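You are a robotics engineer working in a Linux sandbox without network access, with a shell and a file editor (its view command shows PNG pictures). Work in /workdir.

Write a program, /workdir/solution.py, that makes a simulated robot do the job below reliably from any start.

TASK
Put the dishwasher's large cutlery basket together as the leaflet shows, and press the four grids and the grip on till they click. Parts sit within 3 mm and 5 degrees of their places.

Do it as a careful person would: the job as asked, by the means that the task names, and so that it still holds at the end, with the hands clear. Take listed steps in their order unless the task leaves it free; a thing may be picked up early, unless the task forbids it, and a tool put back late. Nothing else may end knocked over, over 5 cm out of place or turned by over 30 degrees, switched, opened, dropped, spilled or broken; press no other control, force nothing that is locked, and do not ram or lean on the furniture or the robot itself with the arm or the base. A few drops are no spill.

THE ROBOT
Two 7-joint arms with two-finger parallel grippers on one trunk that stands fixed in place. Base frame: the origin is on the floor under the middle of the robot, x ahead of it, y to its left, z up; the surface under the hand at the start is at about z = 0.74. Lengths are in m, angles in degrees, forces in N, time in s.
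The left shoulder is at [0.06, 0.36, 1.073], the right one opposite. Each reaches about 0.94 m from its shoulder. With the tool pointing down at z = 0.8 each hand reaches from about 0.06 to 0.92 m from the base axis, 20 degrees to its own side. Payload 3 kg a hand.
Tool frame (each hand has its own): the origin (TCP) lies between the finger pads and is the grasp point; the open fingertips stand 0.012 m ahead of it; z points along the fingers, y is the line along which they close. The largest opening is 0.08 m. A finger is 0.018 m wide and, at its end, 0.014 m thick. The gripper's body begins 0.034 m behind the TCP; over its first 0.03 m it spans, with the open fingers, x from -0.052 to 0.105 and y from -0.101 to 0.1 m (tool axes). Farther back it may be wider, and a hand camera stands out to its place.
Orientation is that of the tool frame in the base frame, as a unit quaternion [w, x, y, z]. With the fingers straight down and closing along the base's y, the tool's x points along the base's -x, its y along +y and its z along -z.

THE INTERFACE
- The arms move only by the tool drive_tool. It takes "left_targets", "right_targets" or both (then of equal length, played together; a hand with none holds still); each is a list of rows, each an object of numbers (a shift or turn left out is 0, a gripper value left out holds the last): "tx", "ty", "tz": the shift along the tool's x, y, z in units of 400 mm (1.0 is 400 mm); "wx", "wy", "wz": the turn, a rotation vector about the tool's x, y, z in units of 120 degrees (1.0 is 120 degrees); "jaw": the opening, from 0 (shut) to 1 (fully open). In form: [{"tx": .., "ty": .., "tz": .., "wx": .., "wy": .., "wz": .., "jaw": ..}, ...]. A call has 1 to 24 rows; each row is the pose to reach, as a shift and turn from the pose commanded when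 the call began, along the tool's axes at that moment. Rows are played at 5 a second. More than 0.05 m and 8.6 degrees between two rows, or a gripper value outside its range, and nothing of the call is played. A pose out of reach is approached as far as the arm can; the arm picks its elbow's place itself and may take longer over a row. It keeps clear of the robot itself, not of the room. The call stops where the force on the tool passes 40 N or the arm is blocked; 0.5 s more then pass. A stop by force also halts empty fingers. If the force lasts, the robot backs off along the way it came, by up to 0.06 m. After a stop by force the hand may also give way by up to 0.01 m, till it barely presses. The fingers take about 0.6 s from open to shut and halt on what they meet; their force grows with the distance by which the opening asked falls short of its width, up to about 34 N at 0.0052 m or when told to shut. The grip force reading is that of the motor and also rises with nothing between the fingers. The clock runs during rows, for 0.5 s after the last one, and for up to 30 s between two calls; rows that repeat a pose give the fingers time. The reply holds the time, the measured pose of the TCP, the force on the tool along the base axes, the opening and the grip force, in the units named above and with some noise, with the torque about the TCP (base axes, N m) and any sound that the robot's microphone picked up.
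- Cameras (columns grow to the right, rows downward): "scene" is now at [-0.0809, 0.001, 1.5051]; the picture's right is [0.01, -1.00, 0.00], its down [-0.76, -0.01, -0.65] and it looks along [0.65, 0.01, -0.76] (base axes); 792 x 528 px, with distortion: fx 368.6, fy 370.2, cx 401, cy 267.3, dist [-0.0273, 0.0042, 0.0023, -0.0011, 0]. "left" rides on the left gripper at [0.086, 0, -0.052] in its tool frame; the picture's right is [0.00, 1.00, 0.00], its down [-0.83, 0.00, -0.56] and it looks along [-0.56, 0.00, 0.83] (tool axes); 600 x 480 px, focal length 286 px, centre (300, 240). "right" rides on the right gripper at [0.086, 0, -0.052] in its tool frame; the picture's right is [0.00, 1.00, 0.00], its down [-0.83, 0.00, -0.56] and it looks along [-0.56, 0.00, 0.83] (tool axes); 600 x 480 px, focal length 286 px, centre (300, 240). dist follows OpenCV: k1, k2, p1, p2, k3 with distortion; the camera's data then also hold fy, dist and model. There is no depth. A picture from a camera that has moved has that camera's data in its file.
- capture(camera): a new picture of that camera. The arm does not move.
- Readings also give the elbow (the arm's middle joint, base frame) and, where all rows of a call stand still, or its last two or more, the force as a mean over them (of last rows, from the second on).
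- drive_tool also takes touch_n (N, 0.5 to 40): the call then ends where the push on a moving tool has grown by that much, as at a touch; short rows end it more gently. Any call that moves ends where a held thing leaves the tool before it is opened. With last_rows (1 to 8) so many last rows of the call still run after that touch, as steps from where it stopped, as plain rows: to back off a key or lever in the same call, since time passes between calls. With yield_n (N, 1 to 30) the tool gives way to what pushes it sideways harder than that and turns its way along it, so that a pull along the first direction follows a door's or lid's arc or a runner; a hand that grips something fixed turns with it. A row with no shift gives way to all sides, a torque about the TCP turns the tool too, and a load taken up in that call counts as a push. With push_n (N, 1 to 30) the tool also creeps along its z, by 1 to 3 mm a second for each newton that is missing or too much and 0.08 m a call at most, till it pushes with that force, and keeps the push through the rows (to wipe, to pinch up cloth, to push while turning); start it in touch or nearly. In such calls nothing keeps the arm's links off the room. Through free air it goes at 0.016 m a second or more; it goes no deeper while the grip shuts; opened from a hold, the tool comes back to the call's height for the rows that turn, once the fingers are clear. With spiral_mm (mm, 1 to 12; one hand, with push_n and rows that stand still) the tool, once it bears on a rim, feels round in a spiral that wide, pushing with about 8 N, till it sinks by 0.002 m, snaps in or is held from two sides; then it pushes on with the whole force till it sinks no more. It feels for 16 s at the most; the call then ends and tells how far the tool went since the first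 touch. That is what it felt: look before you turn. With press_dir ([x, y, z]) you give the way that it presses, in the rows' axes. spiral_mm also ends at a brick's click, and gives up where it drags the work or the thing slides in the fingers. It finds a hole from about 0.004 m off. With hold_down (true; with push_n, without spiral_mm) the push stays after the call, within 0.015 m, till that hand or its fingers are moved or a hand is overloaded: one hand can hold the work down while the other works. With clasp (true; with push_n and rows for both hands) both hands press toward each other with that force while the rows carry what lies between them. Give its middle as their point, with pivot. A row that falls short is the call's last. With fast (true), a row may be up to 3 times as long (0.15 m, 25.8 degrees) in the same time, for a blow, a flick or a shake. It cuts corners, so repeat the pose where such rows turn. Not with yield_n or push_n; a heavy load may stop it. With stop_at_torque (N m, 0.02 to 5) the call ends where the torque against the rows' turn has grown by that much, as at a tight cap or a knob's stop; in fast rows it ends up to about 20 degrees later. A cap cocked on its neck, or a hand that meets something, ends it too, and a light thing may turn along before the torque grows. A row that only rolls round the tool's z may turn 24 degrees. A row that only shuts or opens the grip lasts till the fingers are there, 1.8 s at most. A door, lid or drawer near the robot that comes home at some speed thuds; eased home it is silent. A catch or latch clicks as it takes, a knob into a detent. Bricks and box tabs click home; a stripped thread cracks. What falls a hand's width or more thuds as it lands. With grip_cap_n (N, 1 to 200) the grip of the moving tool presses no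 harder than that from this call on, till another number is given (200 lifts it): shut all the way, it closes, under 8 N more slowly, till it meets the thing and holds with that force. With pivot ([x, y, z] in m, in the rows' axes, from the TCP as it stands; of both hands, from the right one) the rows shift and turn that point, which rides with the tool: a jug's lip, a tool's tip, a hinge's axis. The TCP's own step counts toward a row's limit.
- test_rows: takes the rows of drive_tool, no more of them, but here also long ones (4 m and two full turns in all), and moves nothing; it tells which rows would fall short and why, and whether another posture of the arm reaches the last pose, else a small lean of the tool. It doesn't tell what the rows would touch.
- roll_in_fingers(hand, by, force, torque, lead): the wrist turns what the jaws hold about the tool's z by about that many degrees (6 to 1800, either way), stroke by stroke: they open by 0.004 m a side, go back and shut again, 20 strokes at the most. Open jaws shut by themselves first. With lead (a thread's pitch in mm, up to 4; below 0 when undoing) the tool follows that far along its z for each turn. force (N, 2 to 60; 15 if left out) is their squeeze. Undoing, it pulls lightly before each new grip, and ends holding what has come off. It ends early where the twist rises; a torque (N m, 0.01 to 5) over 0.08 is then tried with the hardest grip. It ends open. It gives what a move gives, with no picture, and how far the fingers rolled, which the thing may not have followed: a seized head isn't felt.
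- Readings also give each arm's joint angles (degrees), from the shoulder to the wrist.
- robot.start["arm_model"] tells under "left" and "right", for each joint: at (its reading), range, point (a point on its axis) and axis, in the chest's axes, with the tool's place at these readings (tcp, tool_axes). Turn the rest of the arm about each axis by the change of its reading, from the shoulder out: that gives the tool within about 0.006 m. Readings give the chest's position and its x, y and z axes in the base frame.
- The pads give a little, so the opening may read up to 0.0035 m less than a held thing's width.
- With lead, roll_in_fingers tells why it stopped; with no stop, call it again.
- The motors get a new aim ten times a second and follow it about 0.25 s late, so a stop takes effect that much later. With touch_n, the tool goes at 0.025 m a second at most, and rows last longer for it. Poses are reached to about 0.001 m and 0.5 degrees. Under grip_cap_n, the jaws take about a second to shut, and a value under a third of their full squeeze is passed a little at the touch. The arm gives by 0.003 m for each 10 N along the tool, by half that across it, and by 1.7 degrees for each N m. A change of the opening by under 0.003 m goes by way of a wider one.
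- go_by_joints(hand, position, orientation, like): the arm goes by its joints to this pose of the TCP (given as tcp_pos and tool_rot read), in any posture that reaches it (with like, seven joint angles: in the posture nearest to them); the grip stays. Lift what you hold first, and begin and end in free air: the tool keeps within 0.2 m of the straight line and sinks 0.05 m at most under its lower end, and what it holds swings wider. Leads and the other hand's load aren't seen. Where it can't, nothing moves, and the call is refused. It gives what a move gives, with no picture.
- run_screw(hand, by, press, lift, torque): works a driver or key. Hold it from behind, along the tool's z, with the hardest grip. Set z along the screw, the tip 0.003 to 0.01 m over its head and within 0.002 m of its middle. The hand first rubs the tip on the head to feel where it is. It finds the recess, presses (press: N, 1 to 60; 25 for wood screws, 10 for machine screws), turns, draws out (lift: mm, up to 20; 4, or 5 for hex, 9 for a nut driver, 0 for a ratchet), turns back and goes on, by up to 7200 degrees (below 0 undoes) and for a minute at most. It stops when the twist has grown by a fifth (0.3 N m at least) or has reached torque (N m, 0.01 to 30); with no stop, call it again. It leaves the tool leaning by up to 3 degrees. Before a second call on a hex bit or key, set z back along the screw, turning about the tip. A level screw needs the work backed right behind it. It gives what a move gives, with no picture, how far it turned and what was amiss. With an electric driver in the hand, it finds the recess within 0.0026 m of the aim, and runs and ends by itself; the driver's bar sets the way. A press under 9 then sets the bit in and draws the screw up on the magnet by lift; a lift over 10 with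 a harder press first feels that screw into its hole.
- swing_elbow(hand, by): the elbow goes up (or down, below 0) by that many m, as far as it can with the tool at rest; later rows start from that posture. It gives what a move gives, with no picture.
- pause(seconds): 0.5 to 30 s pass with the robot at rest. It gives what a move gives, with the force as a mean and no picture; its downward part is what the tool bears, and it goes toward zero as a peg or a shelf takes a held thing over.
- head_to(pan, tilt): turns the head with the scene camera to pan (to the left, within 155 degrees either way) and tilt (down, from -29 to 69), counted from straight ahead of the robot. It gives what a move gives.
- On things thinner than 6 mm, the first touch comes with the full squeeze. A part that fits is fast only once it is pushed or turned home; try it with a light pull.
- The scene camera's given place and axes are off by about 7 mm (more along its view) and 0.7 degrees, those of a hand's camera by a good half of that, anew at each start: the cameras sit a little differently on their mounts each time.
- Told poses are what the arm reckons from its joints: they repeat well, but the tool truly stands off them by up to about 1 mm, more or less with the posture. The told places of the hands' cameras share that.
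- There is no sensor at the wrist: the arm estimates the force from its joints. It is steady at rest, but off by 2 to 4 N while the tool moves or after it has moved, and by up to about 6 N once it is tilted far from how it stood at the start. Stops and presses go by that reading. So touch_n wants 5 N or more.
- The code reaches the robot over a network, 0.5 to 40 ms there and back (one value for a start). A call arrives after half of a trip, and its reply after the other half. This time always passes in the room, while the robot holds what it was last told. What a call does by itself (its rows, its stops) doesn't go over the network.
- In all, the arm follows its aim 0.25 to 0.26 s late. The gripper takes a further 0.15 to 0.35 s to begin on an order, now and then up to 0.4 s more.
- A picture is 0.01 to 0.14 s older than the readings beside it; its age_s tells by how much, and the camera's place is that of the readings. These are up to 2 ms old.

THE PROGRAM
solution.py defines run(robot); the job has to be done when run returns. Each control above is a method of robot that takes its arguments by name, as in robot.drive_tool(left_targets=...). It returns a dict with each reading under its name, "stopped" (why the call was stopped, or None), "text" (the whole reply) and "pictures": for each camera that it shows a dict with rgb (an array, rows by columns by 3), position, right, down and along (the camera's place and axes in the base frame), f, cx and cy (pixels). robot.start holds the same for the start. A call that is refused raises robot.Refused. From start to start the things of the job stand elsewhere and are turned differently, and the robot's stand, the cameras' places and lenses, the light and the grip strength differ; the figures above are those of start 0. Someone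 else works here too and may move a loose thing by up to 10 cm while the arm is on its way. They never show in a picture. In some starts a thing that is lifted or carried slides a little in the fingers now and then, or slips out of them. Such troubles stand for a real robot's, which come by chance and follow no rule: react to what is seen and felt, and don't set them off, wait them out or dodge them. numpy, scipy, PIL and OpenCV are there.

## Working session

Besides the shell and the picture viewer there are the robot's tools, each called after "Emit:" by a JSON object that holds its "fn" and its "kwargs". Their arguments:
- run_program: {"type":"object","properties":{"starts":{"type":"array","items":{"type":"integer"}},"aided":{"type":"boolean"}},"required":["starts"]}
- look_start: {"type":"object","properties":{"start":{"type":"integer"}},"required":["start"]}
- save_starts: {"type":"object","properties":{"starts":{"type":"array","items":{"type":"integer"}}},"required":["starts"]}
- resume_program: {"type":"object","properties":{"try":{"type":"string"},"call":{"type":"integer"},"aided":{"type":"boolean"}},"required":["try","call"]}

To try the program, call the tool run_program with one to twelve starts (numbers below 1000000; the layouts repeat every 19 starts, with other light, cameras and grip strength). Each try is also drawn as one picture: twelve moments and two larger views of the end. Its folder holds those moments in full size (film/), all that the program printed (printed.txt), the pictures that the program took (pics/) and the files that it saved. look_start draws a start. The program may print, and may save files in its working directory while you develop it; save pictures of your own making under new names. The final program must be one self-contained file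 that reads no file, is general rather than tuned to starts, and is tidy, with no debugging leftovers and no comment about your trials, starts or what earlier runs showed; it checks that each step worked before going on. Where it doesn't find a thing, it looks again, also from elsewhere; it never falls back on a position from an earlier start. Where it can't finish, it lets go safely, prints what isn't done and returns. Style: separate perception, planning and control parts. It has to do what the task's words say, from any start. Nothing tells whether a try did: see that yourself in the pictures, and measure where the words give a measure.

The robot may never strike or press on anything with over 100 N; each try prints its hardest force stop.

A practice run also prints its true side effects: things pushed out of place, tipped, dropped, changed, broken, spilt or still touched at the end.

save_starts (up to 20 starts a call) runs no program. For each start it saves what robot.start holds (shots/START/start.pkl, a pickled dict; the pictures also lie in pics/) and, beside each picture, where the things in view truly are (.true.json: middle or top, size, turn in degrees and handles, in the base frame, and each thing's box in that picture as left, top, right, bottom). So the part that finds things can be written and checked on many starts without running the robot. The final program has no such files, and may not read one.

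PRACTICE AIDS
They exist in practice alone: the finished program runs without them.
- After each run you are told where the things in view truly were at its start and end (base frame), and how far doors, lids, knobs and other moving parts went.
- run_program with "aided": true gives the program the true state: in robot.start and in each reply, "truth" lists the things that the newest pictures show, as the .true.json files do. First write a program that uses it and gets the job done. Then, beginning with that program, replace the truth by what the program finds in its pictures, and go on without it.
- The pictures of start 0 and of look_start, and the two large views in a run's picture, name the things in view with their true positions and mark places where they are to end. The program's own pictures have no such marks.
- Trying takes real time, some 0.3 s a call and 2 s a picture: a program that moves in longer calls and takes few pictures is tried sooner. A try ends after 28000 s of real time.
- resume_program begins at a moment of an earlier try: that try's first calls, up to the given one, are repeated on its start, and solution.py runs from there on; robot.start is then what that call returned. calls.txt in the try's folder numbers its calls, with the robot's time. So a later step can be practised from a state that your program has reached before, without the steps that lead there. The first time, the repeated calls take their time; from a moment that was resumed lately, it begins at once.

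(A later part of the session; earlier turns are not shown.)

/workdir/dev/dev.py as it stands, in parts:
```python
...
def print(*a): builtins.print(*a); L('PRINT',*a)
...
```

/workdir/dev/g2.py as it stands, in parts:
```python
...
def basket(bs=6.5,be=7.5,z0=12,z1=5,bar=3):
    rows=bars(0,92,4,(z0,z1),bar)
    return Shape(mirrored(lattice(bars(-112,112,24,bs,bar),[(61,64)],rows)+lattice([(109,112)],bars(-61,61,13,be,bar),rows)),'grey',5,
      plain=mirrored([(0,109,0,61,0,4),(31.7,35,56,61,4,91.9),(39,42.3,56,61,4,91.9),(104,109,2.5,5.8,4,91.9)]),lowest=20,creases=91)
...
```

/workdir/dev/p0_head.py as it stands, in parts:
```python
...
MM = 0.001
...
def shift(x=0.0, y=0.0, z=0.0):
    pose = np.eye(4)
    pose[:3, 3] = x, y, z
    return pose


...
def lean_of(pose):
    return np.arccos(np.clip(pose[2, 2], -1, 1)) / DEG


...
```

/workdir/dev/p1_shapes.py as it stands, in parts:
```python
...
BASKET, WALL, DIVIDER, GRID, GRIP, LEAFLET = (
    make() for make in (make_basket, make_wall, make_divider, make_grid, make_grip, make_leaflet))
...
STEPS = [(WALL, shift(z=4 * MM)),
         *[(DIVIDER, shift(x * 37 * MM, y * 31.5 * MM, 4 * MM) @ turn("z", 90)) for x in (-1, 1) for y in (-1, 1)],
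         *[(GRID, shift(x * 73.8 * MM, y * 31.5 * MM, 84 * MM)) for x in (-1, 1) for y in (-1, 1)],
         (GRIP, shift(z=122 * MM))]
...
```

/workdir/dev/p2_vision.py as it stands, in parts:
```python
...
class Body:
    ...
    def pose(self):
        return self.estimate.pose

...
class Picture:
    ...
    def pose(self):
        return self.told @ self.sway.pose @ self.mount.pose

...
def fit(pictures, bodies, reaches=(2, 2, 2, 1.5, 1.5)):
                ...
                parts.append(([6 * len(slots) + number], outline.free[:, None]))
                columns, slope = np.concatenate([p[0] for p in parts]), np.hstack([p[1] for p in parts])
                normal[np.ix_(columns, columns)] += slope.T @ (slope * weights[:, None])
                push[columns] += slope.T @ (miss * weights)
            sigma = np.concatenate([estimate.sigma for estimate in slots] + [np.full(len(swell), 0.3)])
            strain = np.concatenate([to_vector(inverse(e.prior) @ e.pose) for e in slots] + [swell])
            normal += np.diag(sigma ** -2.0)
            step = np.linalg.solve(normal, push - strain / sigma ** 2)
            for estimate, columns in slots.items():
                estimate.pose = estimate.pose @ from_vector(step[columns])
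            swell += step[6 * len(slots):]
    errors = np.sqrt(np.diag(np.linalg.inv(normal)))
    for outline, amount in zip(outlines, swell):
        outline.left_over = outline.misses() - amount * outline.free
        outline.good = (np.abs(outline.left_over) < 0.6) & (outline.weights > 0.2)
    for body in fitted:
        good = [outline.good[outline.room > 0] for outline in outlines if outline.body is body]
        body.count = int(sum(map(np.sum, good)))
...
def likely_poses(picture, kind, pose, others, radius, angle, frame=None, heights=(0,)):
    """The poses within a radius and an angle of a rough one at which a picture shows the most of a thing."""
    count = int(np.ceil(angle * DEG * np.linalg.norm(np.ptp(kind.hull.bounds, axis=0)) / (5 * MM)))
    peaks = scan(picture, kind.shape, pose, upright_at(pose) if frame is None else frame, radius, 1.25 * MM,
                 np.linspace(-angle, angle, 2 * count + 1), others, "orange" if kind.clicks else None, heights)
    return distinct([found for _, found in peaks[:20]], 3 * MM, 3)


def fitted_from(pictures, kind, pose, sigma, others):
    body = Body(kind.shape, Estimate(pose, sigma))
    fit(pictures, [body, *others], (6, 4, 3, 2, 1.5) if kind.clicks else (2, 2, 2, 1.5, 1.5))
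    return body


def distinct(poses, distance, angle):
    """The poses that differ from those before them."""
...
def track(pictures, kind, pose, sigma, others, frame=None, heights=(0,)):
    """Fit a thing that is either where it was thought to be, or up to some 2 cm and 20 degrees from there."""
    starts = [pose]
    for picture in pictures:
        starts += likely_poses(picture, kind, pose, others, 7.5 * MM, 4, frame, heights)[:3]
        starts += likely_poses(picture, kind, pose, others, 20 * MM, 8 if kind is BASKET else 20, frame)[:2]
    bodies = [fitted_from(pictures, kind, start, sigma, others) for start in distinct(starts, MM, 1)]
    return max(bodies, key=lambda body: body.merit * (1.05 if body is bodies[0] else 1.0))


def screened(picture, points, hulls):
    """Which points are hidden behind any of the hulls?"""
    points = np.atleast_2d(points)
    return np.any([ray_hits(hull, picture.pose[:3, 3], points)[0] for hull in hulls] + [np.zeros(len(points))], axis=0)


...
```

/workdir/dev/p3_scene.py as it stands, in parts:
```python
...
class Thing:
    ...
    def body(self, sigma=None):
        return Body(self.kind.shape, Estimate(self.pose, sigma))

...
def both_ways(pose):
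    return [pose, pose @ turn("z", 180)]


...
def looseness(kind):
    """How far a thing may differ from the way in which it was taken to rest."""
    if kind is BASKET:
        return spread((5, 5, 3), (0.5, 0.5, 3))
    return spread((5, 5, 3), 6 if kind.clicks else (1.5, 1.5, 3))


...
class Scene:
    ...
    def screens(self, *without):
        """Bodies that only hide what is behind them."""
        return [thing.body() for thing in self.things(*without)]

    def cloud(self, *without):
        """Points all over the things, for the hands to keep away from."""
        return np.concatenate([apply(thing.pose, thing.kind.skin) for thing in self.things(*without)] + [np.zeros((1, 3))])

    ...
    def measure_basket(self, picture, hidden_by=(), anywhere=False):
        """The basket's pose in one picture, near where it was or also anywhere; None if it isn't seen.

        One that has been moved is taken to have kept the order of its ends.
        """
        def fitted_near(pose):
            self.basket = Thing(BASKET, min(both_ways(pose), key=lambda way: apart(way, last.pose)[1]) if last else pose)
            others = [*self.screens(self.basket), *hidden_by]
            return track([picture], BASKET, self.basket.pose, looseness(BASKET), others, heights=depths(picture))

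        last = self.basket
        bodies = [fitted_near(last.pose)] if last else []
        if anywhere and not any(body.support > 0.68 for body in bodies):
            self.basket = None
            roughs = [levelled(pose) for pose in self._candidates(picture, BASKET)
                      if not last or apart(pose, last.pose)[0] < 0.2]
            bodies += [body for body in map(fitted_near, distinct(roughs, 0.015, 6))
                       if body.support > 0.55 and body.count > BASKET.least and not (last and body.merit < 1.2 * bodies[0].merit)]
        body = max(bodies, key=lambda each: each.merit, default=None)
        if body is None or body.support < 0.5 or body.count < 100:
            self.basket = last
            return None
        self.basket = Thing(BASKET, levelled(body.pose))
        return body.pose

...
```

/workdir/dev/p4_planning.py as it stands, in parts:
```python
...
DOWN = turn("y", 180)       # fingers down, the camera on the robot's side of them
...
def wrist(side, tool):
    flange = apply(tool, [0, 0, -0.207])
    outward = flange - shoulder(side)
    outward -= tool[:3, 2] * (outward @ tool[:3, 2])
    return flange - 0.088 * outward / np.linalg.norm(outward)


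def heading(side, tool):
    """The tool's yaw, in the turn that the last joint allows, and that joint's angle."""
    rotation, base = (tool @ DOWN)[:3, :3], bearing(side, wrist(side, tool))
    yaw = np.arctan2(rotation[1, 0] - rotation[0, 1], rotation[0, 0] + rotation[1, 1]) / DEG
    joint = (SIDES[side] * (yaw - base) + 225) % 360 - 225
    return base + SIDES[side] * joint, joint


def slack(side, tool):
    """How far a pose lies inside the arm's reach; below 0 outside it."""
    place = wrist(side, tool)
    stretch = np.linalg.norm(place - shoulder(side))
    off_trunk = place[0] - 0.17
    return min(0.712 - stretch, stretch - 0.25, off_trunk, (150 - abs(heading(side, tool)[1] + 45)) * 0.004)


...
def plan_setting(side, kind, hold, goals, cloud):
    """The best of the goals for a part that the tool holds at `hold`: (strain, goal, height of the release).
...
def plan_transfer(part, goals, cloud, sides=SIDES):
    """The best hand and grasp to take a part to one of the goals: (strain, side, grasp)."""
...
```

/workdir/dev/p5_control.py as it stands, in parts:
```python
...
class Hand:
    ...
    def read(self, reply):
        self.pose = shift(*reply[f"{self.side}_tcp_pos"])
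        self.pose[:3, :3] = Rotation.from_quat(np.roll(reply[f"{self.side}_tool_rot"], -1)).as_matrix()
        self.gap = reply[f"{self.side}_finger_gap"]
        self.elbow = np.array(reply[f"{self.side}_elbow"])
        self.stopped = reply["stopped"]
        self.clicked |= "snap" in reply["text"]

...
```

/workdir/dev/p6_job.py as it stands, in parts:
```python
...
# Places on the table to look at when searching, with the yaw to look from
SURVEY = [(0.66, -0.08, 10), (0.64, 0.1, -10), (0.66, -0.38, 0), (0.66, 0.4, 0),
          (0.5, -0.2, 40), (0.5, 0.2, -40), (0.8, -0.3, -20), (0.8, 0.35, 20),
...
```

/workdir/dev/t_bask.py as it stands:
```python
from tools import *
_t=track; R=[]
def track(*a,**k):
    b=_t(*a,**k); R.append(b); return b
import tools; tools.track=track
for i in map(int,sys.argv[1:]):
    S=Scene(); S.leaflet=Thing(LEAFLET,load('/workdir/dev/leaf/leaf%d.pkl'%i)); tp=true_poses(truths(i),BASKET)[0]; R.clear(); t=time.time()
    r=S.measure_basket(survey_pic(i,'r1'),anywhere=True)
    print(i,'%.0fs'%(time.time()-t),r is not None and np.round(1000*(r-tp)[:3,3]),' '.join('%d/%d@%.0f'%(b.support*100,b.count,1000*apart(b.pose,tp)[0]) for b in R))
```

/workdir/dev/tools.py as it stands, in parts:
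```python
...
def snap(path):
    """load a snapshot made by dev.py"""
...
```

```bash
cd /workdir/dev; python3 - <<'E'
s=open('p2_vision.py').read()
a=s.index('    starts = [pose]\n    for picture in pictures:'); b=s.index('def screened')
s=s[:a]+'''    def best():
        return max(bodies, key=lambda body: body.merit * (1.05 if body is bodies[0] else 1.0))

    starts, bodies = [pose], []
    for radius, angle in ((7.5 * MM, 4), (20 * MM, 8 if kind is BASKET else 20)):
        for picture in pictures:
            starts += likely_poses(picture, kind, pose, others, radius, angle, frame, heights)[:3]
        starts = distinct(starts, MM, 1)
        bodies += [fitted_from(pictures, kind, start, sigma, others) for start in starts[len(bodies):]]
        heights = (best().pose[2, 3] - pose[2, 3],) if len(heights) > 1 else heights
    return best()


'''+s[b:]
s=s.replace('''    for estimate, columns in slots.items():
        estimate.error''','''        body.G=[np.mean(np.concatenate([o.good[(o.room>0)&body.shape.creases[o.index]&(body.shape.tangents[o.index,k]>0)] for o in outlines if o.body is body]+[[0]])) for k in (0,1)]
    for estimate, columns in slots.items():
        estimate.error''')
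open('p2_vision.py','w').write(s)
E
cat > t_bask2.py <<'E'
from tools import *
rng=np.random.default_rng(0)
for run in sys.argv[1:]:
  for f in sorted(glob.glob('/workdir/runs/%s/s*_gauge*.pkl'%run))[::2]:
    _,S,pics,part,tool=snap(f); out=''
    for p in pics:
        p0=S.basket.pose; oth=[*S.screens(S.basket),part.body()]
        b=track([p],BASKET,p0,looseness(BASKET),oth); out+=' || %d/%d (%d %d)'%(100*b.support,b.count,100*b.G[0],100*b.G[1])
        for d in ((.009,0),(-.036,0),(0,.0087)):
            c=fitted_from([p],BASKET,b.pose@shift(*d),looseness(BASKET),oth); out+=' %d(%d %d)'%(100*c.support,100*c.G[0],100*c.G[1])
    print(f[-17:-10],part.kind.name[-4:],out,flush=True)
E
export OMP_NUM_THREADS=1 OPENBLAS_NUM_THREADS=1
(python3 t_bask2.py 014_start1 > /tmp/a.txt 2>&1 & python3 t_bask2.py 013_start0 014_start12  >/tmp/b.txt 2>&1; wait); cat /tmp/a.txt /tmp/b.txt
```

```text
t1/s042 wall  || 81/735 (95 51) 42(93 11) 49(94 4) 40(13 46) || 84/833 (50 64) 57(47 23) 51(47 12) 49(48 75)
t1/s082 ider  || 86/1309 (88 98) 58(86 15) 49(78 22) 48(37 90) || 82/627 (61 91) 52(57 35) 44(56 17) 53(25 92)
t1/s094 ider  || 86/1263 (97 99) 56(93 9) 47(82 10) 43(31 88) || 83/616 (68 68) 53(58 36) 41(57 25) 54(26 90)
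t1/s103 ider  || 85/1228 (93 99) 55(90 9) 46(80 12) 44(37 90) || 84/609 (71 93) 54(63 42) 43(59 23) 54(25 88)
t1/s141 ider  || 83/1228 (90 97) 58(88 12) 42(77 10) 41(32 89) || 84/788 (73 94) 58(64 16) 51(68 26) 50(26 88)
t1/s153 ider  || 82/1185 (95 97) 55(92 20) 43(84 24) 42(38 90) || 86/795 (74 63) 57(65 9) 54(72 17) 47(26 57)
t1/s165 ider  || 79/1219 (80 97) 56(80 17) 40(69 9) 40(34 90) || 84/789 (69 66) 58(61 16) 52(68 20) 48(25 87)
t1/s177 ider  || 82/1189 (96 99) 54(90 17) 45(85 24) 41(30 91) || 87/810 (75 65) 58(66 11) 52(73 16) 48(26 55)
t1/s207 grid  || 86/510 (86 93) 68(85 31) 45(71 0) 33(12 87) || 72/557 (8 72) 57(19 15) 45(11 19) 57(35 83)
t1/s227 grid  || 83/335 (95 75) 60(92 25) 34(72 9) 32(18 69) || 77/462 (68 69) 59(61 9) 48(47 20) 64(89 72)
t1/s263 grid  || 86/281 (99 88) 59(90 46) 58(81 32) 41(21 81) || 80/326 (67 88) 57(52 28) 37(39 6) 49(41 58)
t0/s091 wall  || 76/669 (78 54) 49(70 15) 31(71 7) 43(19 45) || 77/780 (58 56) 58(57 16) 46(59 9) 50(57 50)
t0/s143 ider  || 83/1494 (86 91) 52(76 11) 43(71 17) 40(17 91) || 55/319 (65 82) 42(52 16) 41(63 35) 48(41 67)
t0/s180 ider  || 79/1423 (80 83) 50(74 11) 44(67 10) 45(15 83) || 61/413 (81 47) 50(80 32) 41(66 18) 35(39 43)
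t0/s222 grid  || 77/336 (94 47) 60(93 24) 36(75 3) 33(20 51) || 74/600 (51 65) 59(53 18) 44(51 22) 40(36 66)
t0/s256 grid  || 67/288 (78 97) 47(80 16) 48(71 9) 38(37 80) || 61/286 (57 67) 44(44 23) 29(45 21) 34(20 57)
12/s038 wall  || 87/620 (99 95) 61(98 36) 59(90 18) 45(22 86) || 79/632 (62 50) 61(68 35) 53(61 33) 56(41 78)
12/s064 ider  || 82/456 (87 98) 59(92 13) 63(89 19) 35(5 96) || 70/292 (75 66) 51(74 23) 57(75 18) 55(69 35)
12/s075 ider  || 75/581 (91 96) 56(89 17) 56(90 20) 38(41 86) || 68/310 (58 55) 54(62 32) 53(67 28) 49(34 50)
```

```bash
cd /workdir/dev; sed -i '/body.G=/d' p2_vision.py; sed -i 's/body.support > 0.68 for/body.support > 0.7 for/' p3_scene.py; sed -i 's/SURVEY = \[(0.66, -0.08, 10)/SURVEY = [(0.66, 0.0, 20)/' p6_job.py; export OMP_NUM_THREADS=1; python3 t_bask.py 6 11; ./mk.sh dev.py
```

```text
6 12s [14. 10. -8.] 79/1129@19 49/563@31 29/15@619 42/242@559 33/18@624
11 13s [ 2. -4.  6.] 77/986@7 46/615@15 37/521@41 46/364@55
```

Emit:
{"fn": "run_program", "kwargs": {"starts": [29,31,27,33,21,23], "aided": true}}

```text
start 29: the program ran to its end; ended at 677 s after 356 calls; force stops 0; side effects: none; picture: runs/015_start29/film.png
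truly, at the start (base frame, m): large cutlery basket middle [0.755, 0.006, 0.786], turned 97.0 degrees; handle wall middle [0.611, 0.357, 0.808], turned -94.0 degrees; small divider middle [0.709, 0.405, 0.788], turned -94.0 degrees; small divider middle [0.701, 0.295, 0.788], turned -94.0 degrees; small divider middle [0.804, 0.397, 0.788], turned -94.0 degrees; small divider middle [0.796, 0.288, 0.788], turned -94.0 degrees; spoon grid middle [0.833, -0.338, 0.756], turned 36.0 degrees; spoon grid middle [0.548, 0.034, 0.752], turned -43.0 degrees; spoon grid middle [0.541, -0.271, 0.755], turned 38.0 degrees; spoon grid middle [0.541, -0.427, 0.755], turned 53.0 degrees; handle grip middle [0.645, -0.371, 0.752], turned -24.0 degrees; parts tray middle [0.715, 0.349, 0.754], turned -94.0 degrees; parts tray middle [0.741, -0.4, 0.746], turned -92.0 degrees
truly, at the end (base frame, m): large cutlery basket middle [0.758, 0.007, 0.786], turned 98.0 degrees; handle wall middle [0.759, 0.007, 0.808], turned -82.0 degrees; small divider middle [0.795, -0.025, 0.788], turned 8.0 degrees; small divider middle [0.732, -0.034, 0.788], turned 8.0 degrees; small divider middle [0.785, 0.048, 0.788], turned 8.0 degrees; small divider middle [0.722, 0.039, 0.788], turned 8.0 degrees; spoon grid middle [0.78, 0.084, 0.838], turned -82.0 degrees; spoon grid middle [0.717, 0.076, 0.838], turned -82.0 degrees; spoon grid middle [0.799, -0.062, 0.838], turned 98.0 degrees; spoon grid middle [0.737, -0.07, 0.838], turned 98.0 degrees; handle grip middle [0.759, 0.007, 0.87], turned 97.0 degrees
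Trying again: the left hand didn't get through: it fell short.
The basket is put together.
calls 356 pics 72 sim 677 real 1186 cpu 268 blocked 0

start 31: the program ran to its end; ended at 407 s after 366 calls; force stops 0; side effects: none; picture: runs/015_start31/film.png
truly, at the start (base frame, m): large cutlery basket middle [0.75, 0.207, 0.786], turned -68.0 degrees; handle wall middle [0.625, 0.528, 0.808], turned -96.0 degrees; small divider middle [0.724, 0.573, 0.788], turned -96.0 degrees; small divider middle [0.714, 0.464, 0.788], turned -96.0 degrees; small divider middle [0.819, 0.564, 0.788], turned -96.0 degrees; small divider middle [0.808, 0.454, 0.788], turned -96.0 degrees; spoon grid middle [0.81, -0.175, 0.756], turned 104.0 degrees; spoon grid middle [0.894, -0.284, 0.757], turned -166.0 degrees; spoon grid middle [0.538, -0.073, 0.752], turned -109.0 degrees; spoon grid middle [0.677, -0.329, 0.758], turned 97.0 degrees; handle grip middle [0.803, -0.037, 0.748], turned -92.0 degrees; parts tray middle [0.775, -0.225, 0.746], turned -90.0 degrees
truly, at the end (base frame, m): large cutlery basket middle [0.752, 0.203, 0.786], turned -67.0 degrees; handle wall middle [0.752, 0.203, 0.808], turned 113.0 degrees; small divider middle [0.796, 0.18, 0.788], turned -157.0 degrees; small divider middle [0.737, 0.156, 0.788], turned -157.0 degrees; small divider middle [0.709, 0.225, 0.788], turned -157.0 degrees; small divider middle [0.767, 0.248, 0.788], turned -158.0 degrees; spoon grid middle [0.81, -0.175, 0.756], turned 104.0 degrees; spoon grid middle [0.894, -0.284, 0.757], turned -166.0 degrees; spoon grid middle [0.81, 0.147, 0.838], turned -67.0 degrees; spoon grid middle [0.419, 0.001, 0.752], turned -180.0 degrees; handle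 grip middle [0.803, -0.037, 0.748], turned -92.0 degrees
truly, parts that move: teal mailer left inner wall turns from 90 (shut) to 0 (open) degrees: 0 at the start, 0 to 0 on the way, 0 at the end
Trying again: the right hand finds no way.
Trying again: the right hand finds no way.
Trying again: the right hand finds no way.
Trying again: the right hand finds no way.
Trying again: the right hand finds no way.
Trying again: the right hand finds no way.
Trying again: the right hand finds no way.
Not fitted: grid, grid, grid, grip (the right hand finds no way).
calls 366 pics 51 sim 407 real 870 cpu 135 blocked 0

start 27: the program ran to its end; ended at 585 s after 455 calls; force stops 0; side effects: none; picture: runs/015_start27/film.png
truly, at the start (base frame, m): large cutlery basket middle [0.702, -0.067, 0.786], turned -81.0 degrees; handle wall middle [0.634, 0.312, 0.808], turned -93.0 degrees; small divider middle [0.732, 0.361, 0.788], turned -93.0 degrees; small divider middle [0.726, 0.251, 0.788], turned -93.0 degrees; small divider middle [0.827, 0.356, 0.788], turned -93.0 degrees; small divider middle [0.821, 0.246, 0.788], turned -93.0 degrees; spoon grid middle [0.868, -0.467, 0.758], turned 5.0 degrees; spoon grid middle [0.552, -0.122, 0.752], turned -117.0 degrees; spoon grid middle [0.658, -0.521, 0.756], turned 99.0 degrees; spoon grid middle [0.544, -0.515, 0.756], turned -1.0 degrees; handle grip middle [0.502, -0.237, 0.748], turned -111.0 degrees; parts tray middle [0.726, -0.435, 0.746], turned -89.0 degrees; parts tray middle [0.739, 0.306, 0.754], turned -93.0 degrees
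truly, at the end (base frame, m): large cutlery basket middle [0.699, -0.07, 0.786], turned -80.0 degrees; handle wall middle [0.699, -0.07, 0.808], turned -80.0 degrees; small divider middle [0.737, -0.101, 0.788], turned 10.0 degrees; small divider middle [0.675, -0.111, 0.788], turned 10.0 degrees; small divider middle [0.662, -0.038, 0.788], turned 10.0 degrees; small divider middle [0.724, -0.027, 0.788], turned 10.0 degrees; spoon grid middle [0.868, -0.467, 0.758], turned 5.0 degrees; spoon grid middle [0.718, 0.009, 0.838], turned -80.0 degrees; spoon grid middle [0.681, -0.148, 0.838], turned -80.0 degrees; spoon grid middle [0.743, -0.137, 0.838], turned 100.0 degrees; handle grip middle [0.502, -0.237, 0.748], turned -111.0 degrees
truly, parts that move: door lever turns from 0 (shut) to 40 (open) degrees: -0 at the start, -0 to -0 on the way, -0 at the end; teal mailer left inner wall turns from 90 (shut) to 0 (open) degrees: 0 at the start, 0 to 0 on the way, 0 at the end
Trying again: the right hand finds no way.
Trying again: the right hand finds no way.
Trying again: the right hand finds no way.
Trying again: the right hand finds no way.
Trying again: the right hand finds no way.
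Trying again: the right hand finds no way.
Trying again: the right hand finds no way.
Not fitted: grid, grip (the right hand finds no way).
calls 455 pics 67 sim 585 real 1271 cpu 210 blocked 0

start 33: the program ran to its end; ended at 715 s after 373 calls; force stops 0; side effects: none; picture: runs/015_start33/film.png
truly, at the start (base frame, m): large cutlery basket middle [0.645, 0.187, 0.786], turned -93.0 degrees; handle wall middle [0.592, 0.484, 0.808], turned -88.0 degrees; small divider middle [0.684, 0.543, 0.788], turned -88.0 degrees; small divider middle [0.689, 0.433, 0.788], turned -88.0 degrees; small divider middle [0.779, 0.547, 0.788], turned -88.0 degrees; small divider middle [0.784, 0.437, 0.788], turned -88.0 degrees; spoon grid middle [0.755, -0.203, 0.757], turned -97.0 degrees; spoon grid middle [0.54, 0.0, 0.752], turned 86.0 degrees; spoon grid middle [0.65, -0.298, 0.756], turned -11.0 degrees; spoon grid middle [0.694, -0.008, 0.752], turned 96.0 degrees; handle grip middle [0.428, -0.041, 0.748], turned 2.0 degrees; parts tray middle [0.632, -0.255, 0.746], turned -83.0 degrees; parts tray middle [0.697, 0.488, 0.754], turned -88.0 degrees
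truly, at the end (base frame, m): large cutlery basket middle [0.643, 0.187, 0.786], turned -94.0 degrees; handle wall middle [0.643, 0.186, 0.808], turned 87.0 degrees; small divider middle [0.677, 0.222, 0.788], turned 177.0 degrees; small divider middle [0.672, 0.148, 0.788], turned -4.0 degrees; small divider middle [0.614, 0.226, 0.788], turned 176.0 degrees; small divider middle [0.61, 0.152, 0.788], turned -4.0 degrees; spoon grid middle [0.616, 0.262, 0.838], turned 87.0 degrees; spoon grid middle [0.607, 0.115, 0.838], turned 86.0 degrees; spoon grid middle [0.67, 0.111, 0.838], turned 86.0 degrees; spoon grid middle [0.679, 0.258, 0.838], turned -93.0 degrees; handle grip middle [0.643, 0.186, 0.87], turned -93.0 degrees; dish soap bar middle [0.605, -0.6, 0.748], turned -87.0 degrees; teal mailer left inner wall middle [0.481, -0.761, 0.741], turned to 0.0 degrees (shut 90.0, open 0.0); teal mailer left wall top middle [0.481, -0.8, 0.741], turned to 0.0 degrees (shut 90.0, open 0.0)
truly, parts that move: teal mailer left inner wall turns from 90 (shut) to 0 (open) degrees: 0 at the start, 0 to 0 on the way, 0 at the end; teal mailer left wall top turns from 90 (shut) to 0 (open) degrees: 0 at the start, 0 to 0 on the way, 0 at the end; door lever turns from 0 (shut) to 40 (open) degrees: -0 at the start, -0 to -0 on the way, -0 at the end
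Trying again: the right camera's views of the basket don't agree.
Trying again: the grid slipped out of the right hand.
The basket is put together.
calls 373 pics 82 sim 715 real 1256 cpu 290 blocked 0

start 21: the program ran to its end; ended at 515 s after 297 calls; force stops 0; side effects: none; picture: runs/015_start21/film.png
truly, at the start (base frame, m): large cutlery basket middle [0.62, -0.025, 0.786], turned -161.0 degrees; handle wall middle [0.522, 0.282, 0.808], turned -85.0 degrees; small divider middle [0.612, 0.345, 0.788], turned -85.0 degrees; small divider middle [0.622, 0.236, 0.788], turned -85.0 degrees; small divider middle [0.707, 0.354, 0.788], turned -85.0 degrees; small divider middle [0.717, 0.244, 0.788], turned -85.0 degrees; spoon grid middle [0.533, -0.407, 0.758], turned 85.0 degrees; spoon grid middle [0.845, -0.447, 0.758], turned -56.0 degrees; spoon grid middle [0.476, -0.267, 0.752], turned -132.0 degrees; spoon grid middle [0.606, -0.522, 0.756], turned 42.0 degrees; handle grip middle [0.758, -0.55, 0.752], turned -142.0 degrees; parts tray middle [0.627, 0.291, 0.754], turned -85.0 degrees; parts tray middle [0.674, -0.461, 0.746], turned -93.0 degrees
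truly, at the end (base frame, m): large cutlery basket middle [0.619, -0.025, 0.786], turned -161.0 degrees; handle wall middle [0.62, -0.025, 0.808], turned 19.0 degrees; small divider middle [0.665, -0.042, 0.788], turned -71.0 degrees; small divider middle [0.595, -0.067, 0.788], turned -71.0 degrees; small divider middle [0.644, 0.017, 0.788], turned -70.0 degrees; small divider middle [0.574, -0.007, 0.788], turned -71.0 degrees; spoon grid middle [0.699, -0.03, 0.838], turned 19.0 degrees; spoon grid middle [0.679, 0.029, 0.838], turned 19.0 degrees; spoon grid middle [0.56, -0.079, 0.838], turned -161.0 degrees; spoon grid middle [0.539, -0.02, 0.838], turned 19.0 degrees; handle grip middle [0.62, -0.025, 0.87], turned -160.0 degrees
The basket is put together.
calls 297 pics 67 sim 514 real 849 cpu 167 blocked 0

start 23: the program ran to its end; ended at 517 s after 319 calls; force stops 0; side effects: none; picture: runs/015_start23/film.png
truly, at the start (base frame, m): large cutlery basket middle [0.679, -0.014, 0.786], turned -85.0 degrees; handle wall middle [0.528, 0.305, 0.808], turned -88.0 degrees; small divider middle [0.621, 0.364, 0.788], turned -88.0 degrees; small divider middle [0.625, 0.254, 0.788], turned -88.0 degrees; small divider middle [0.716, 0.368, 0.788], turned -88.0 degrees; small divider middle [0.72, 0.258, 0.788], turned -88.0 degrees; spoon grid middle [0.674, -0.243, 0.757], turned 67.0 degrees; spoon grid middle [0.476, 0.057, 0.752], turned -36.0 degrees; spoon grid middle [0.492, -0.315, 0.756], turned 96.0 degrees; spoon grid middle [0.653, -0.465, 0.758], turned 141.0 degrees; handle grip middle [0.522, -0.097, 0.748], turned -7.0 degrees; parts tray middle [0.675, -0.332, 0.746], turned -92.0 degrees; parts tray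 middle [0.633, 0.309, 0.754], turned -88.0 degrees
truly, at the end (base frame, m): large cutlery basket middle [0.679, -0.017, 0.786], turned -85.0 degrees; handle wall middle [0.68, -0.017, 0.808], turned -85.0 degrees; small divider middle [0.707, 0.023, 0.788], turned 5.0 degrees; small divider middle [0.714, -0.051, 0.788], turned 5.0 degrees; small divider middle [0.645, 0.017, 0.788], turned 5.0 degrees; small divider middle [0.652, -0.057, 0.788], turned 5.0 degrees; spoon grid middle [0.655, -0.093, 0.838], turned 95.0 degrees; spoon grid middle [0.641, 0.053, 0.838], turned -85.0 degrees; spoon grid middle [0.704, 0.059, 0.838], turned 95.0 degrees; spoon grid middle [0.718, -0.088, 0.838], turned -85.0 degrees; handle grip middle [0.68, -0.017, 0.87], turned -84.0 degrees; dish soap bar middle [0.605, -0.7, 0.748], turned -87.0 degrees
truly, parts that move: teal mailer left inner wall turns from 90 (shut) to 0 (open) degrees: 0 at the start, 0 to 0 on the way, 0 at the end
The basket is put together.
calls 319 pics 70 sim 517 real 876 cpu 154 blocked 0
```

```bash
cd /workdir/dev; grep -n -m1 -B14 "finds no way" ../runs/015_start31/log.txt | cut -c1-200;  grep -n -m1 -B14 "finds no way" ../runs/015_start27/log.txt | cut -c1-200; grep -h " test " ../runs/015*/log.txt | sed -E 's/.*\(row [0-9]+: //; s/; short by.*//' | sort | uniq -c
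```

```text
296-   219 test right hand would fall short: row 18, 19, 20, 21, 22 (row 18: the arm is stretched; short by 0.021 m and 228.0 degrees; another posture of the arm reaches the last pose)
297-   220 test right hand would fall short: row 18, 19, 20, 21, 22 (row 18: joint 7 at its end (1 is at the shoulder); short by 0.003 m and 39.0 degrees; another posture of the arm reac
298-   221 test right hand would fall short: row 13, 14, 15, 16 (row 13: joint 7 at its end (1 is at the shoulder); short by 0.004 m and 36.0 degrees; another posture of the arm reaches 
299-   222 test right hand would fall short: row 16 (row 16: the arm is stretched; short by 0.054 m and 252.0 degrees; another posture of the arm reaches the last pose)
300-   224 r t=387 n=17 p=[ 380.1 -519.9 1080.4] y=-15 l=0 F=[-1. -0.  0.] g=31.0  [-1.1, -37.5, -23.0, 149.8, -14.9, 66.5, 1.6]
301-   225 test right hand would fall short: row 14, 15, 16, 17 (row 14: joint 7 at its end (1 is at the shoulder); short by 0.009 m and 68.0 degrees; another posture of the arm reaches 
302-   226 test right hand would fall short: row 14, 15, 16, 17, 18 (row 14: joint 7 at its end (1 is at the shoulder); short by 0.009 m and 69.0 degrees; another posture of the arm reac
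303-   227 test right hand would fall short: row 14, 15, 16, 17 (row 14: joint 7 at its end (1 is at the shoulder); short by 0.009 m and 68.0 degrees; another posture of the arm reaches 
304-   228 test right hand would fall short: row 14, 15, 16, 17, 18 (row 14: joint 7 at its end (1 is at the shoulder); short by 0.009 m and 69.0 degrees; another posture of the arm reac
305-   229 test right hand would fall short: row 16, 17, 18, 19, 20 (row 16: joint 7 at its end (1 is at the shoulder); short by 0.007 m and 58.0 degrees; another posture of the arm reac
306-   230 test right hand would fall short: row 16, 17, 18, 19, 20, 21 (row 16: joint 7 at its end (1 is at the shoulder); short by 0.007 m and 59.0 degrees; another posture of the arm 
307-   231 test right hand would fall short: row 17, 18, 19, 20 (row 17: joint 7 at its end (1 is at the shoulder); short by 0.009 m and 68.0 degrees; another posture of the arm reaches 
308-   232 test right hand would fall short: row 17, 18, 19, 20, 21, 22 (row 17: joint 7 at its end (1 is at the shoulder); short by 0.006 m and 53.0 degrees; another posture of the arm 
309-   233 test right hand would fall short: row 17, 18, 19, 20, 21, 22, 23 (row 17: joint 7 at its end (1 is at the shoulder); short by 0.006 m and 55.0 degrees; another posture of the 
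310:PRINT Trying again: the right hand finds no way.
392-   280 test right hand would fall short: row 12, 13, 14, 15, 16, 17, 18 (row 12: joint 7 at its end (1 is at the shoulder); short by 0.003 m and 66.0 degrees; another posture of the 
393-   281 test right hand would fall short: row 12, 13, 14, 15, 16 (row 12: joint 7 at its end (1 is at the shoulder); short by 0.01 m and 69.0 degrees; another posture of the arm reach
394-   282 test right hand would fall short: row 14, 15, 16, 17, 18, 19 (row 14: joint 7 at its end (1 is at the shoulder); short by 0.003 m and 102.0 degrees; another posture of the arm
395-   283 test right hand would fall short: row 14, 15, 16, 17, 18, 19, 20 (row 14: joint 7 at its end (1 is at the shoulder); short by 0.002 m and 94.0 degrees; another posture of the 
396-   285 r t=521 n=16 p=[ 379.9 -520.5 1080.2] y=-15 l=0 F=[ 0. -0.  1.] g=79.5  [-34.0, -34.9, 6.7, 150.4, 4.3, 64.3, -15.4]
397-   286 test right hand would fall short: row 14, 15, 16 (row 14: joint 7 at its end (1 is at the shoulder); short by 0.003 m and 30.0 degrees; another posture of the arm reaches the 
398-   287 test right hand would fall short: row 14, 15, 16, 17 (row 14: joint 7 at its end (1 is at the shoulder); short by 0.003 m and 32.0 degrees; another posture of the arm reaches 
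399-   288 test right hand would fall short: row 14, 15, 16 (row 14: joint 7 at its end (1 is at the shoulder); short by 0.003 m and 30.0 degrees; another posture of the arm reaches the 
400-   289 test right hand would fall short: row 14, 15, 16, 17 (row 14: joint 7 at its end (1 is at the shoulder); short by 0.003 m and 32.0 degrees; another posture of the arm reaches 
401-   290 test right hand would fall short: row 15, 16, 17, 18, 19 (row 15: joint 7 at its end (1 is at the shoulder); short by 0.002 m and 25.0 degrees; another posture of the arm reac
402-   291 test right hand would fall short: row 15, 16, 17, 18, 19, 20 (row 15: joint 7 at its end (1 is at the shoulder); short by 0.003 m and 26.0 degrees; another posture of the arm 
403-   292 test right hand would fall short: row 17, 18, 19 (row 17: joint 7 at its end (1 is at the shoulder); short by 0.003 m and 30.0 degrees; another posture of the arm reaches the 
404-   293 test right hand would fall short: row 16, 17, 18, 19, 20, 21 (row 16: joint 7 at its end (1 is at the shoulder); short by 0.002 m and 18.0 degrees; another posture of the arm 
405-   294 test right hand would fall short: row 16, 17, 18, 19, 20, 21, 22 (row 16: joint 7 at its end (1 is at the shoulder); short by 0.002 m and 19.0 degrees; another posture of the 
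406:PRINT Trying again: the right hand finds no way.
     34 joint 1 at its end (1 is at the shoulder)
      9 joint 2, 7 at its end (1 is at the shoulder)
    288 joint 7 at its end (1 is at the shoulder)
      5 the arm is stretched
      2 the arm would meet the other arm
```

```bash
cd /workdir/dev; grep -m1 -B9 -A22 "slipped" ../runs/015_start33/log.txt | cut -c1-170;  grep -m1 -B6 "don't agree" ../runs/015_start33/log.txt | cut -c1-200; grep -m1 -B5 -A3 "fell short" ../runs/015_start29/log.txt | cut -c1-250
```

```text
   305 r t=598 n=9 p=[ 755.2 -201.9  828.4] y=83 l=2 F=[-1.  0. -0.] g=80.0 
   306 pic right
      track grid [-0.32  0.89  1.22 -0.1   0.25 -0.03] 0.88/0.88/669
  > confirm 0.8s True grid [ 754.5 -201.7  744.1] yaw 82.5 lean 1.6 err [-0.8  1.1 -0.4] -0.5
   308 r t=600 n=2 p=[ 754.  -201.6  815.5] y=83 l=2 F=[ 0. -1.  1.] g=24.8 
   309 r t=603 n=9 p=[ 753.9 -202.3  769.6] y=82 l=1 F=[ 0. -1. -0.] g=24.8 T8
   310 r t=604 n=1 p=[ 753.9 -202.2  769.6] y=82 l=1 F=[ 0. -1. -0.] g=4.3 
   311 r t=605 n=3 p=[ 753.7 -202.1  810.2] y=82 l=1 F=[-0.  0. -1.] g=4.3 
   313 r t=609 n=21 p=[458.1  -0.1 863. ] y=-0 l=0 F=[-1.  1. -0.] g=0.0  heard: thud stopped in row 20 (right hand): the held thing left the tool; the commanded pose is 
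PRINT Trying again: the grid slipped out of the right hand.
== step 8 grid call 313 real 1103 cpu 260
   315 r t=613 n=15 p=[ 435.1 -381.1 1063.3] y=0 l=10 F=[-0. -1. -1.] g=79.7 
   316 pic right
  > detect 0.4s grid
        grid [514.9 -36.8 741.3] yaw 9.3 lean 1.0 err [-0.9 -2.7  1.8] 0.3
   318 l t=616 n=12 p=[439.4  26.7 942.1] y=-40 l=5 F=[-1.  1. -0.] g=79.7 
   319 pic left
      track grid [ 1.7   2.03 -3.59  0.19 -0.85  0.12] 0.93/0.93/349
  > confirm 0.4s True grid [516.2 -34.6 737.7] yaw 9.4 lean 0.5 err [ 0.2 -0.5 -1.8] 0.4
   321 l t=619 n=9 p=[515.7 -35.1 823.1] y=9 l=0 F=[-1.  2.  1.] g=79.7 
   322 pic left
      track grid [ 0.21 -0.24 -0.06  0.27 -0.46 -0.04] 0.92/0.89/694
  > confirm 0.8s True grid [516.5 -34.8 737.6] yaw 9.4 lean 0.6 err [ 0.3 -0.8 -1.9] 0.4
   324 l t=621 n=2 p=[516.1 -34.2 809.7] y=9 l=1 F=[1. 2. 0.] g=24.8 
   325 l t=624 n=9 p=[516.  -35.  763.1] y=10 l=1 F=[-1.  2.  1.] g=24.8 T8
   326 l t=625 n=1 p=[516.1 -35.  763.1] y=10 l=0 F=[-1.  2.  1.] g=4.3 
   327 l t=626 n=3 p=[516.  -34.5 803.1] y=10 l=0 F=[-0.  2.  1.] g=4.3 
   329 l t=631 n=21 p=[616.3 261.7 917.7] y=-93 l=1 F=[0. 1. 0.] g=4.3 
   331 r t=635 n=15 p=[477.9  95.3 977.1] y=50 l=35 F=[-1. -0. -0.] g=79.7 
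   332 pic right
   333 pic left
      track basket [ 0.13  0.08 -0.41  0.52  0.15  0.32] 0.65/0.65/265
   20 pic right
      track basket [ 4.85  0.4  -5.   -0.17 -0.19  2.9 ] 0.16/0.16/158
      track basket [  7.29 -12.93   9.16   0.32  -0.09   2.34] 0.16/0.16/146
      track basket [12.98 19.46  9.55  0.02  0.02 -2.79] 0.14/0.14/165
      track basket [-13.08  -1.67   0.46   0.02   0.12  -1.7 ] 0.11/0.11/134
  > calibrate 9.9s False [0. 0. 0. 0. 0. 0.] 0.11/0.11/134 basket [1009.3 -138.   740. ] yaw 2.6 lean 0.0 err [ 364.3 -325.     0. ] -84.4
PRINT Trying again: the right camera's views of the basket don't agree.
   95 test left hand would fall short: row 10, 11, 12 (row 10: joint 1 at its end (1 is at the shoulder); short by 0.026 m and 6.0 degrees; another posture of the arm reaches the la
   96 test left hand would fall short: row 12, 13 (row 12: joint 1 at its end (1 is at the shoulder); short by 0.028 m and 0.0 degrees; another posture of the arm reaches the last p
   97 test left hand would fall short: row 13, 14, 15 (row 13: joint 1 at its end (1 is at the shoulder); short by 0.036 m and 0.0 degrees; another posture of the arm reaches the la
   99 l t=203 n=24 p=[649.7  49.  978.4] y=7 l=20 F=[ 0. -1.  0.] g=2.4 
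   100 l t=205 n=7 p=[743.9   0.5 978.6] y=7 l=20 F=[ 2. -1. -0.] g=2.4  left hand out of reach, approached as far as the arm can: row 4 (row 4: joint 1 at its end (1 is at the shoulder); short by 0.022 m and 0.0 degrees)
PRINT Trying again: the left hand didn't get through: it fell short.
== step 1 divider call 100 real 376 cpu 100
   101 test left hand would fall short: row 1, 2, 3 (row 1: joint 1 at its end (1 is at the shoulder); short by 0.027 m and 0.0 degrees; another posture of the arm reaches the last p
   102 test left hand would fall short: row 1, 2, 3, 4, 5, 6, 7 (row 1: joint 1 at its end (1 is at the shoulder); short by 0.023 m and 0.0 degrees; another posture of the arm reache
```

```bash
cd /workdir/dev; grep -v " test " ../runs/015_start27/log.txt | grep -m1 -B8 "finds no way" | cut -c1-170;  grep -v " test " ../runs/015_start31/log.txt | grep -m1 -B22 "finds no way" | cut -c1-170; python3 - <<'E'
from tools import *
f=sorted(glob.glob('/workdir/runs/015_start27/job*.pkl'))[-1]; J=snap(f); S=J.scene
goals=both_ways(S.basket.pose@STEPS[len(S.fitted)][1])
for p in S.loose:
    s,side,g=plan_transfer(p,goals,S.cloud(p)); T=p.pose@g.approach; print(s,side,T[:3,3],heading(side,T),lean_of(T@DOWN),T[:3,2],slack(side,T),wrist(side,T))
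f=sorted(glob.glob('/workdir/runs/015_start31/job*.pkl'))[-1]; J=snap(f); S=J.scene; h=J.hands['right']
e,goal,r=plan_setting('right',GRID,h.hold,both_ways(S.basket.pose@STEPS[len(S.fitted)][1]),S.cloud()); T=goal@h.hold
print(e,T[:3,3],heading('right',T),lean_of(T@DOWN),T[:3,2],slack('right',T),wrist('right',T))
E
```

```text
  > detect 0.7s grid
        grid [ 872.2 -469.5  742. ] yaw 5.6 lean 2.4 err [ 3.7 -2.6 -3.5] 0.6
   271 r t=512 n=14 p=[ 838.3 -375.8  941.3] y=-70 l=5 F=[-0.  1.  0.] g=79.5 
   272 pic right
      track grid [-2.64  0.36  1.36 -1.02  0.12 -0.7 ] 0.91/0.91/336
  > confirm 0.3s True grid [ 869.5 -469.4  743.2] yaw 4.9 lean 2.3 err [ 1.  -2.3 -2.3] -0.1
   276 l t=517 n=21 p=[ 378.2  519.5 1079. ] y=15 l=0 F=[ 0.  2. -1.] g=47.4  [33.4, -56.6, -49.6, 147.7, -40.2, 79.9, 24.0]
   285 r t=521 n=16 p=[ 379.9 -520.5 1080.2] y=-15 l=0 F=[ 0. -0.  1.] g=79.5  [-34.0, -34.9, 6.7, 150.4, 4.3, 64.3, -15.4]
PRINT Trying again: the right hand finds no way.
        grid [805.7 147.8 893.2] yaw 112.3 lean 0.5 err [-0.2 -1.2 -1.3] 0.3
  > enter correction [ 1.35 -0.81 -0.02  0.12  0.41 -0.14]
   199 l t=360 n=12 p=[807.1 146.4 865.2] y=-68 l=1 F=[ 0. -1.  1.] g=4.1 T8
   200 l t=362 n=11 p=[807.7 145.5 849.4] y=-68 l=1 F=[-3.  2.  6.] g=4.1 T8 heard: snap
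  > enter grid True [-0.85 -0.18 -0.04  0.09  0.16 -0.14]
   201 l t=364 n=1 p=[807.6 145.4 849.3] y=-68 l=1 F=[ 0. -0. -0.] g=20.2 
   202 l t=365 n=3 p=[807.4 145.9 905.2] y=-68 l=1 F=[2. 2. 0.] g=20.2 
== step 6 grid call 202 real 592 cpu 130
   204 r t=369 n=17 p=[ 603.4 -264.5  943.2] y=-40 l=5 F=[-2. -0. -0.] g=79.9 
   205 pic right
      track grid [-0.22  1.72  2.17  0.84  0.44 -0.15] 0.94/0.94/354
  > confirm 0.3s True grid [ 677.2 -328.7  743.8] yaw 96.5 lean 2.4 err [ 0.2  0.9 -1.7] -0.5
   207 r t=372 n=9 p=[ 677.6 -327.   832.1] y=6 l=20 F=[ 0. -1.  1.] g=79.9 
   208 pic right
      track grid [-0.03  0.41  0.31 -0.35 -0.01  0.05] 0.92/0.88/699
  > confirm 0.6s True grid [ 676.8 -328.7  744.1] yaw 96.5 lean 2.4 err [-0.2  0.8 -1.4] -0.5
   210 r t=373 n=2 p=[ 676.4 -327.   817.7] y=6 l=20 F=[ 0. -1.  2.] g=50.0 
   211 r t=376 n=9 p=[ 676.8 -327.7  772.3] y=6 l=20 F=[-0. -2.  2.] g=50.0 T8
   212 r t=377 n=1 p=[ 676.7 -327.6  772.2] y=6 l=20 F=[-0. -2.  2.] g=31.0 
   213 r t=378 n=3 p=[ 677.3 -328.4  811.9] y=6 l=20 F=[ 1. -1.  1.] g=31.0 
   215 l t=382 n=19 p=[ 381.   521.3 1079. ] y=15 l=0 F=[0. 0. 0.] g=20.2  [-44.3, -35.6, 15.9, 150.0, 10.4, 65.0, -20.8]
   224 r t=387 n=17 p=[ 380.1 -519.9 1080.4] y=-15 l=0 F=[-1. -0.  0.] g=31.0  [-1.1, -37.5, -23.0, 149.8, -14.9, 66.5, 1.6]
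PRINT Trying again: the right hand finds no way.
29.595674410103882 right [ 0.87 -0.47  0.77] (np.float64(185.19814710744305), np.float64(-193.34470539436404)) 10.44251177276484 [ 0.18  0.01 -0.98] 0.006621178422543835 [ 0.75 -0.46  0.96]
5.207533710728004 [0.75 0.12 0.85] (np.float64(202.1880795026367), np.float64(-166.22601132184013)) 19.843838344122428 [ 0.31  0.13 -0.94] 0.020279573420590058 [0.62 0.04 1.02]
```

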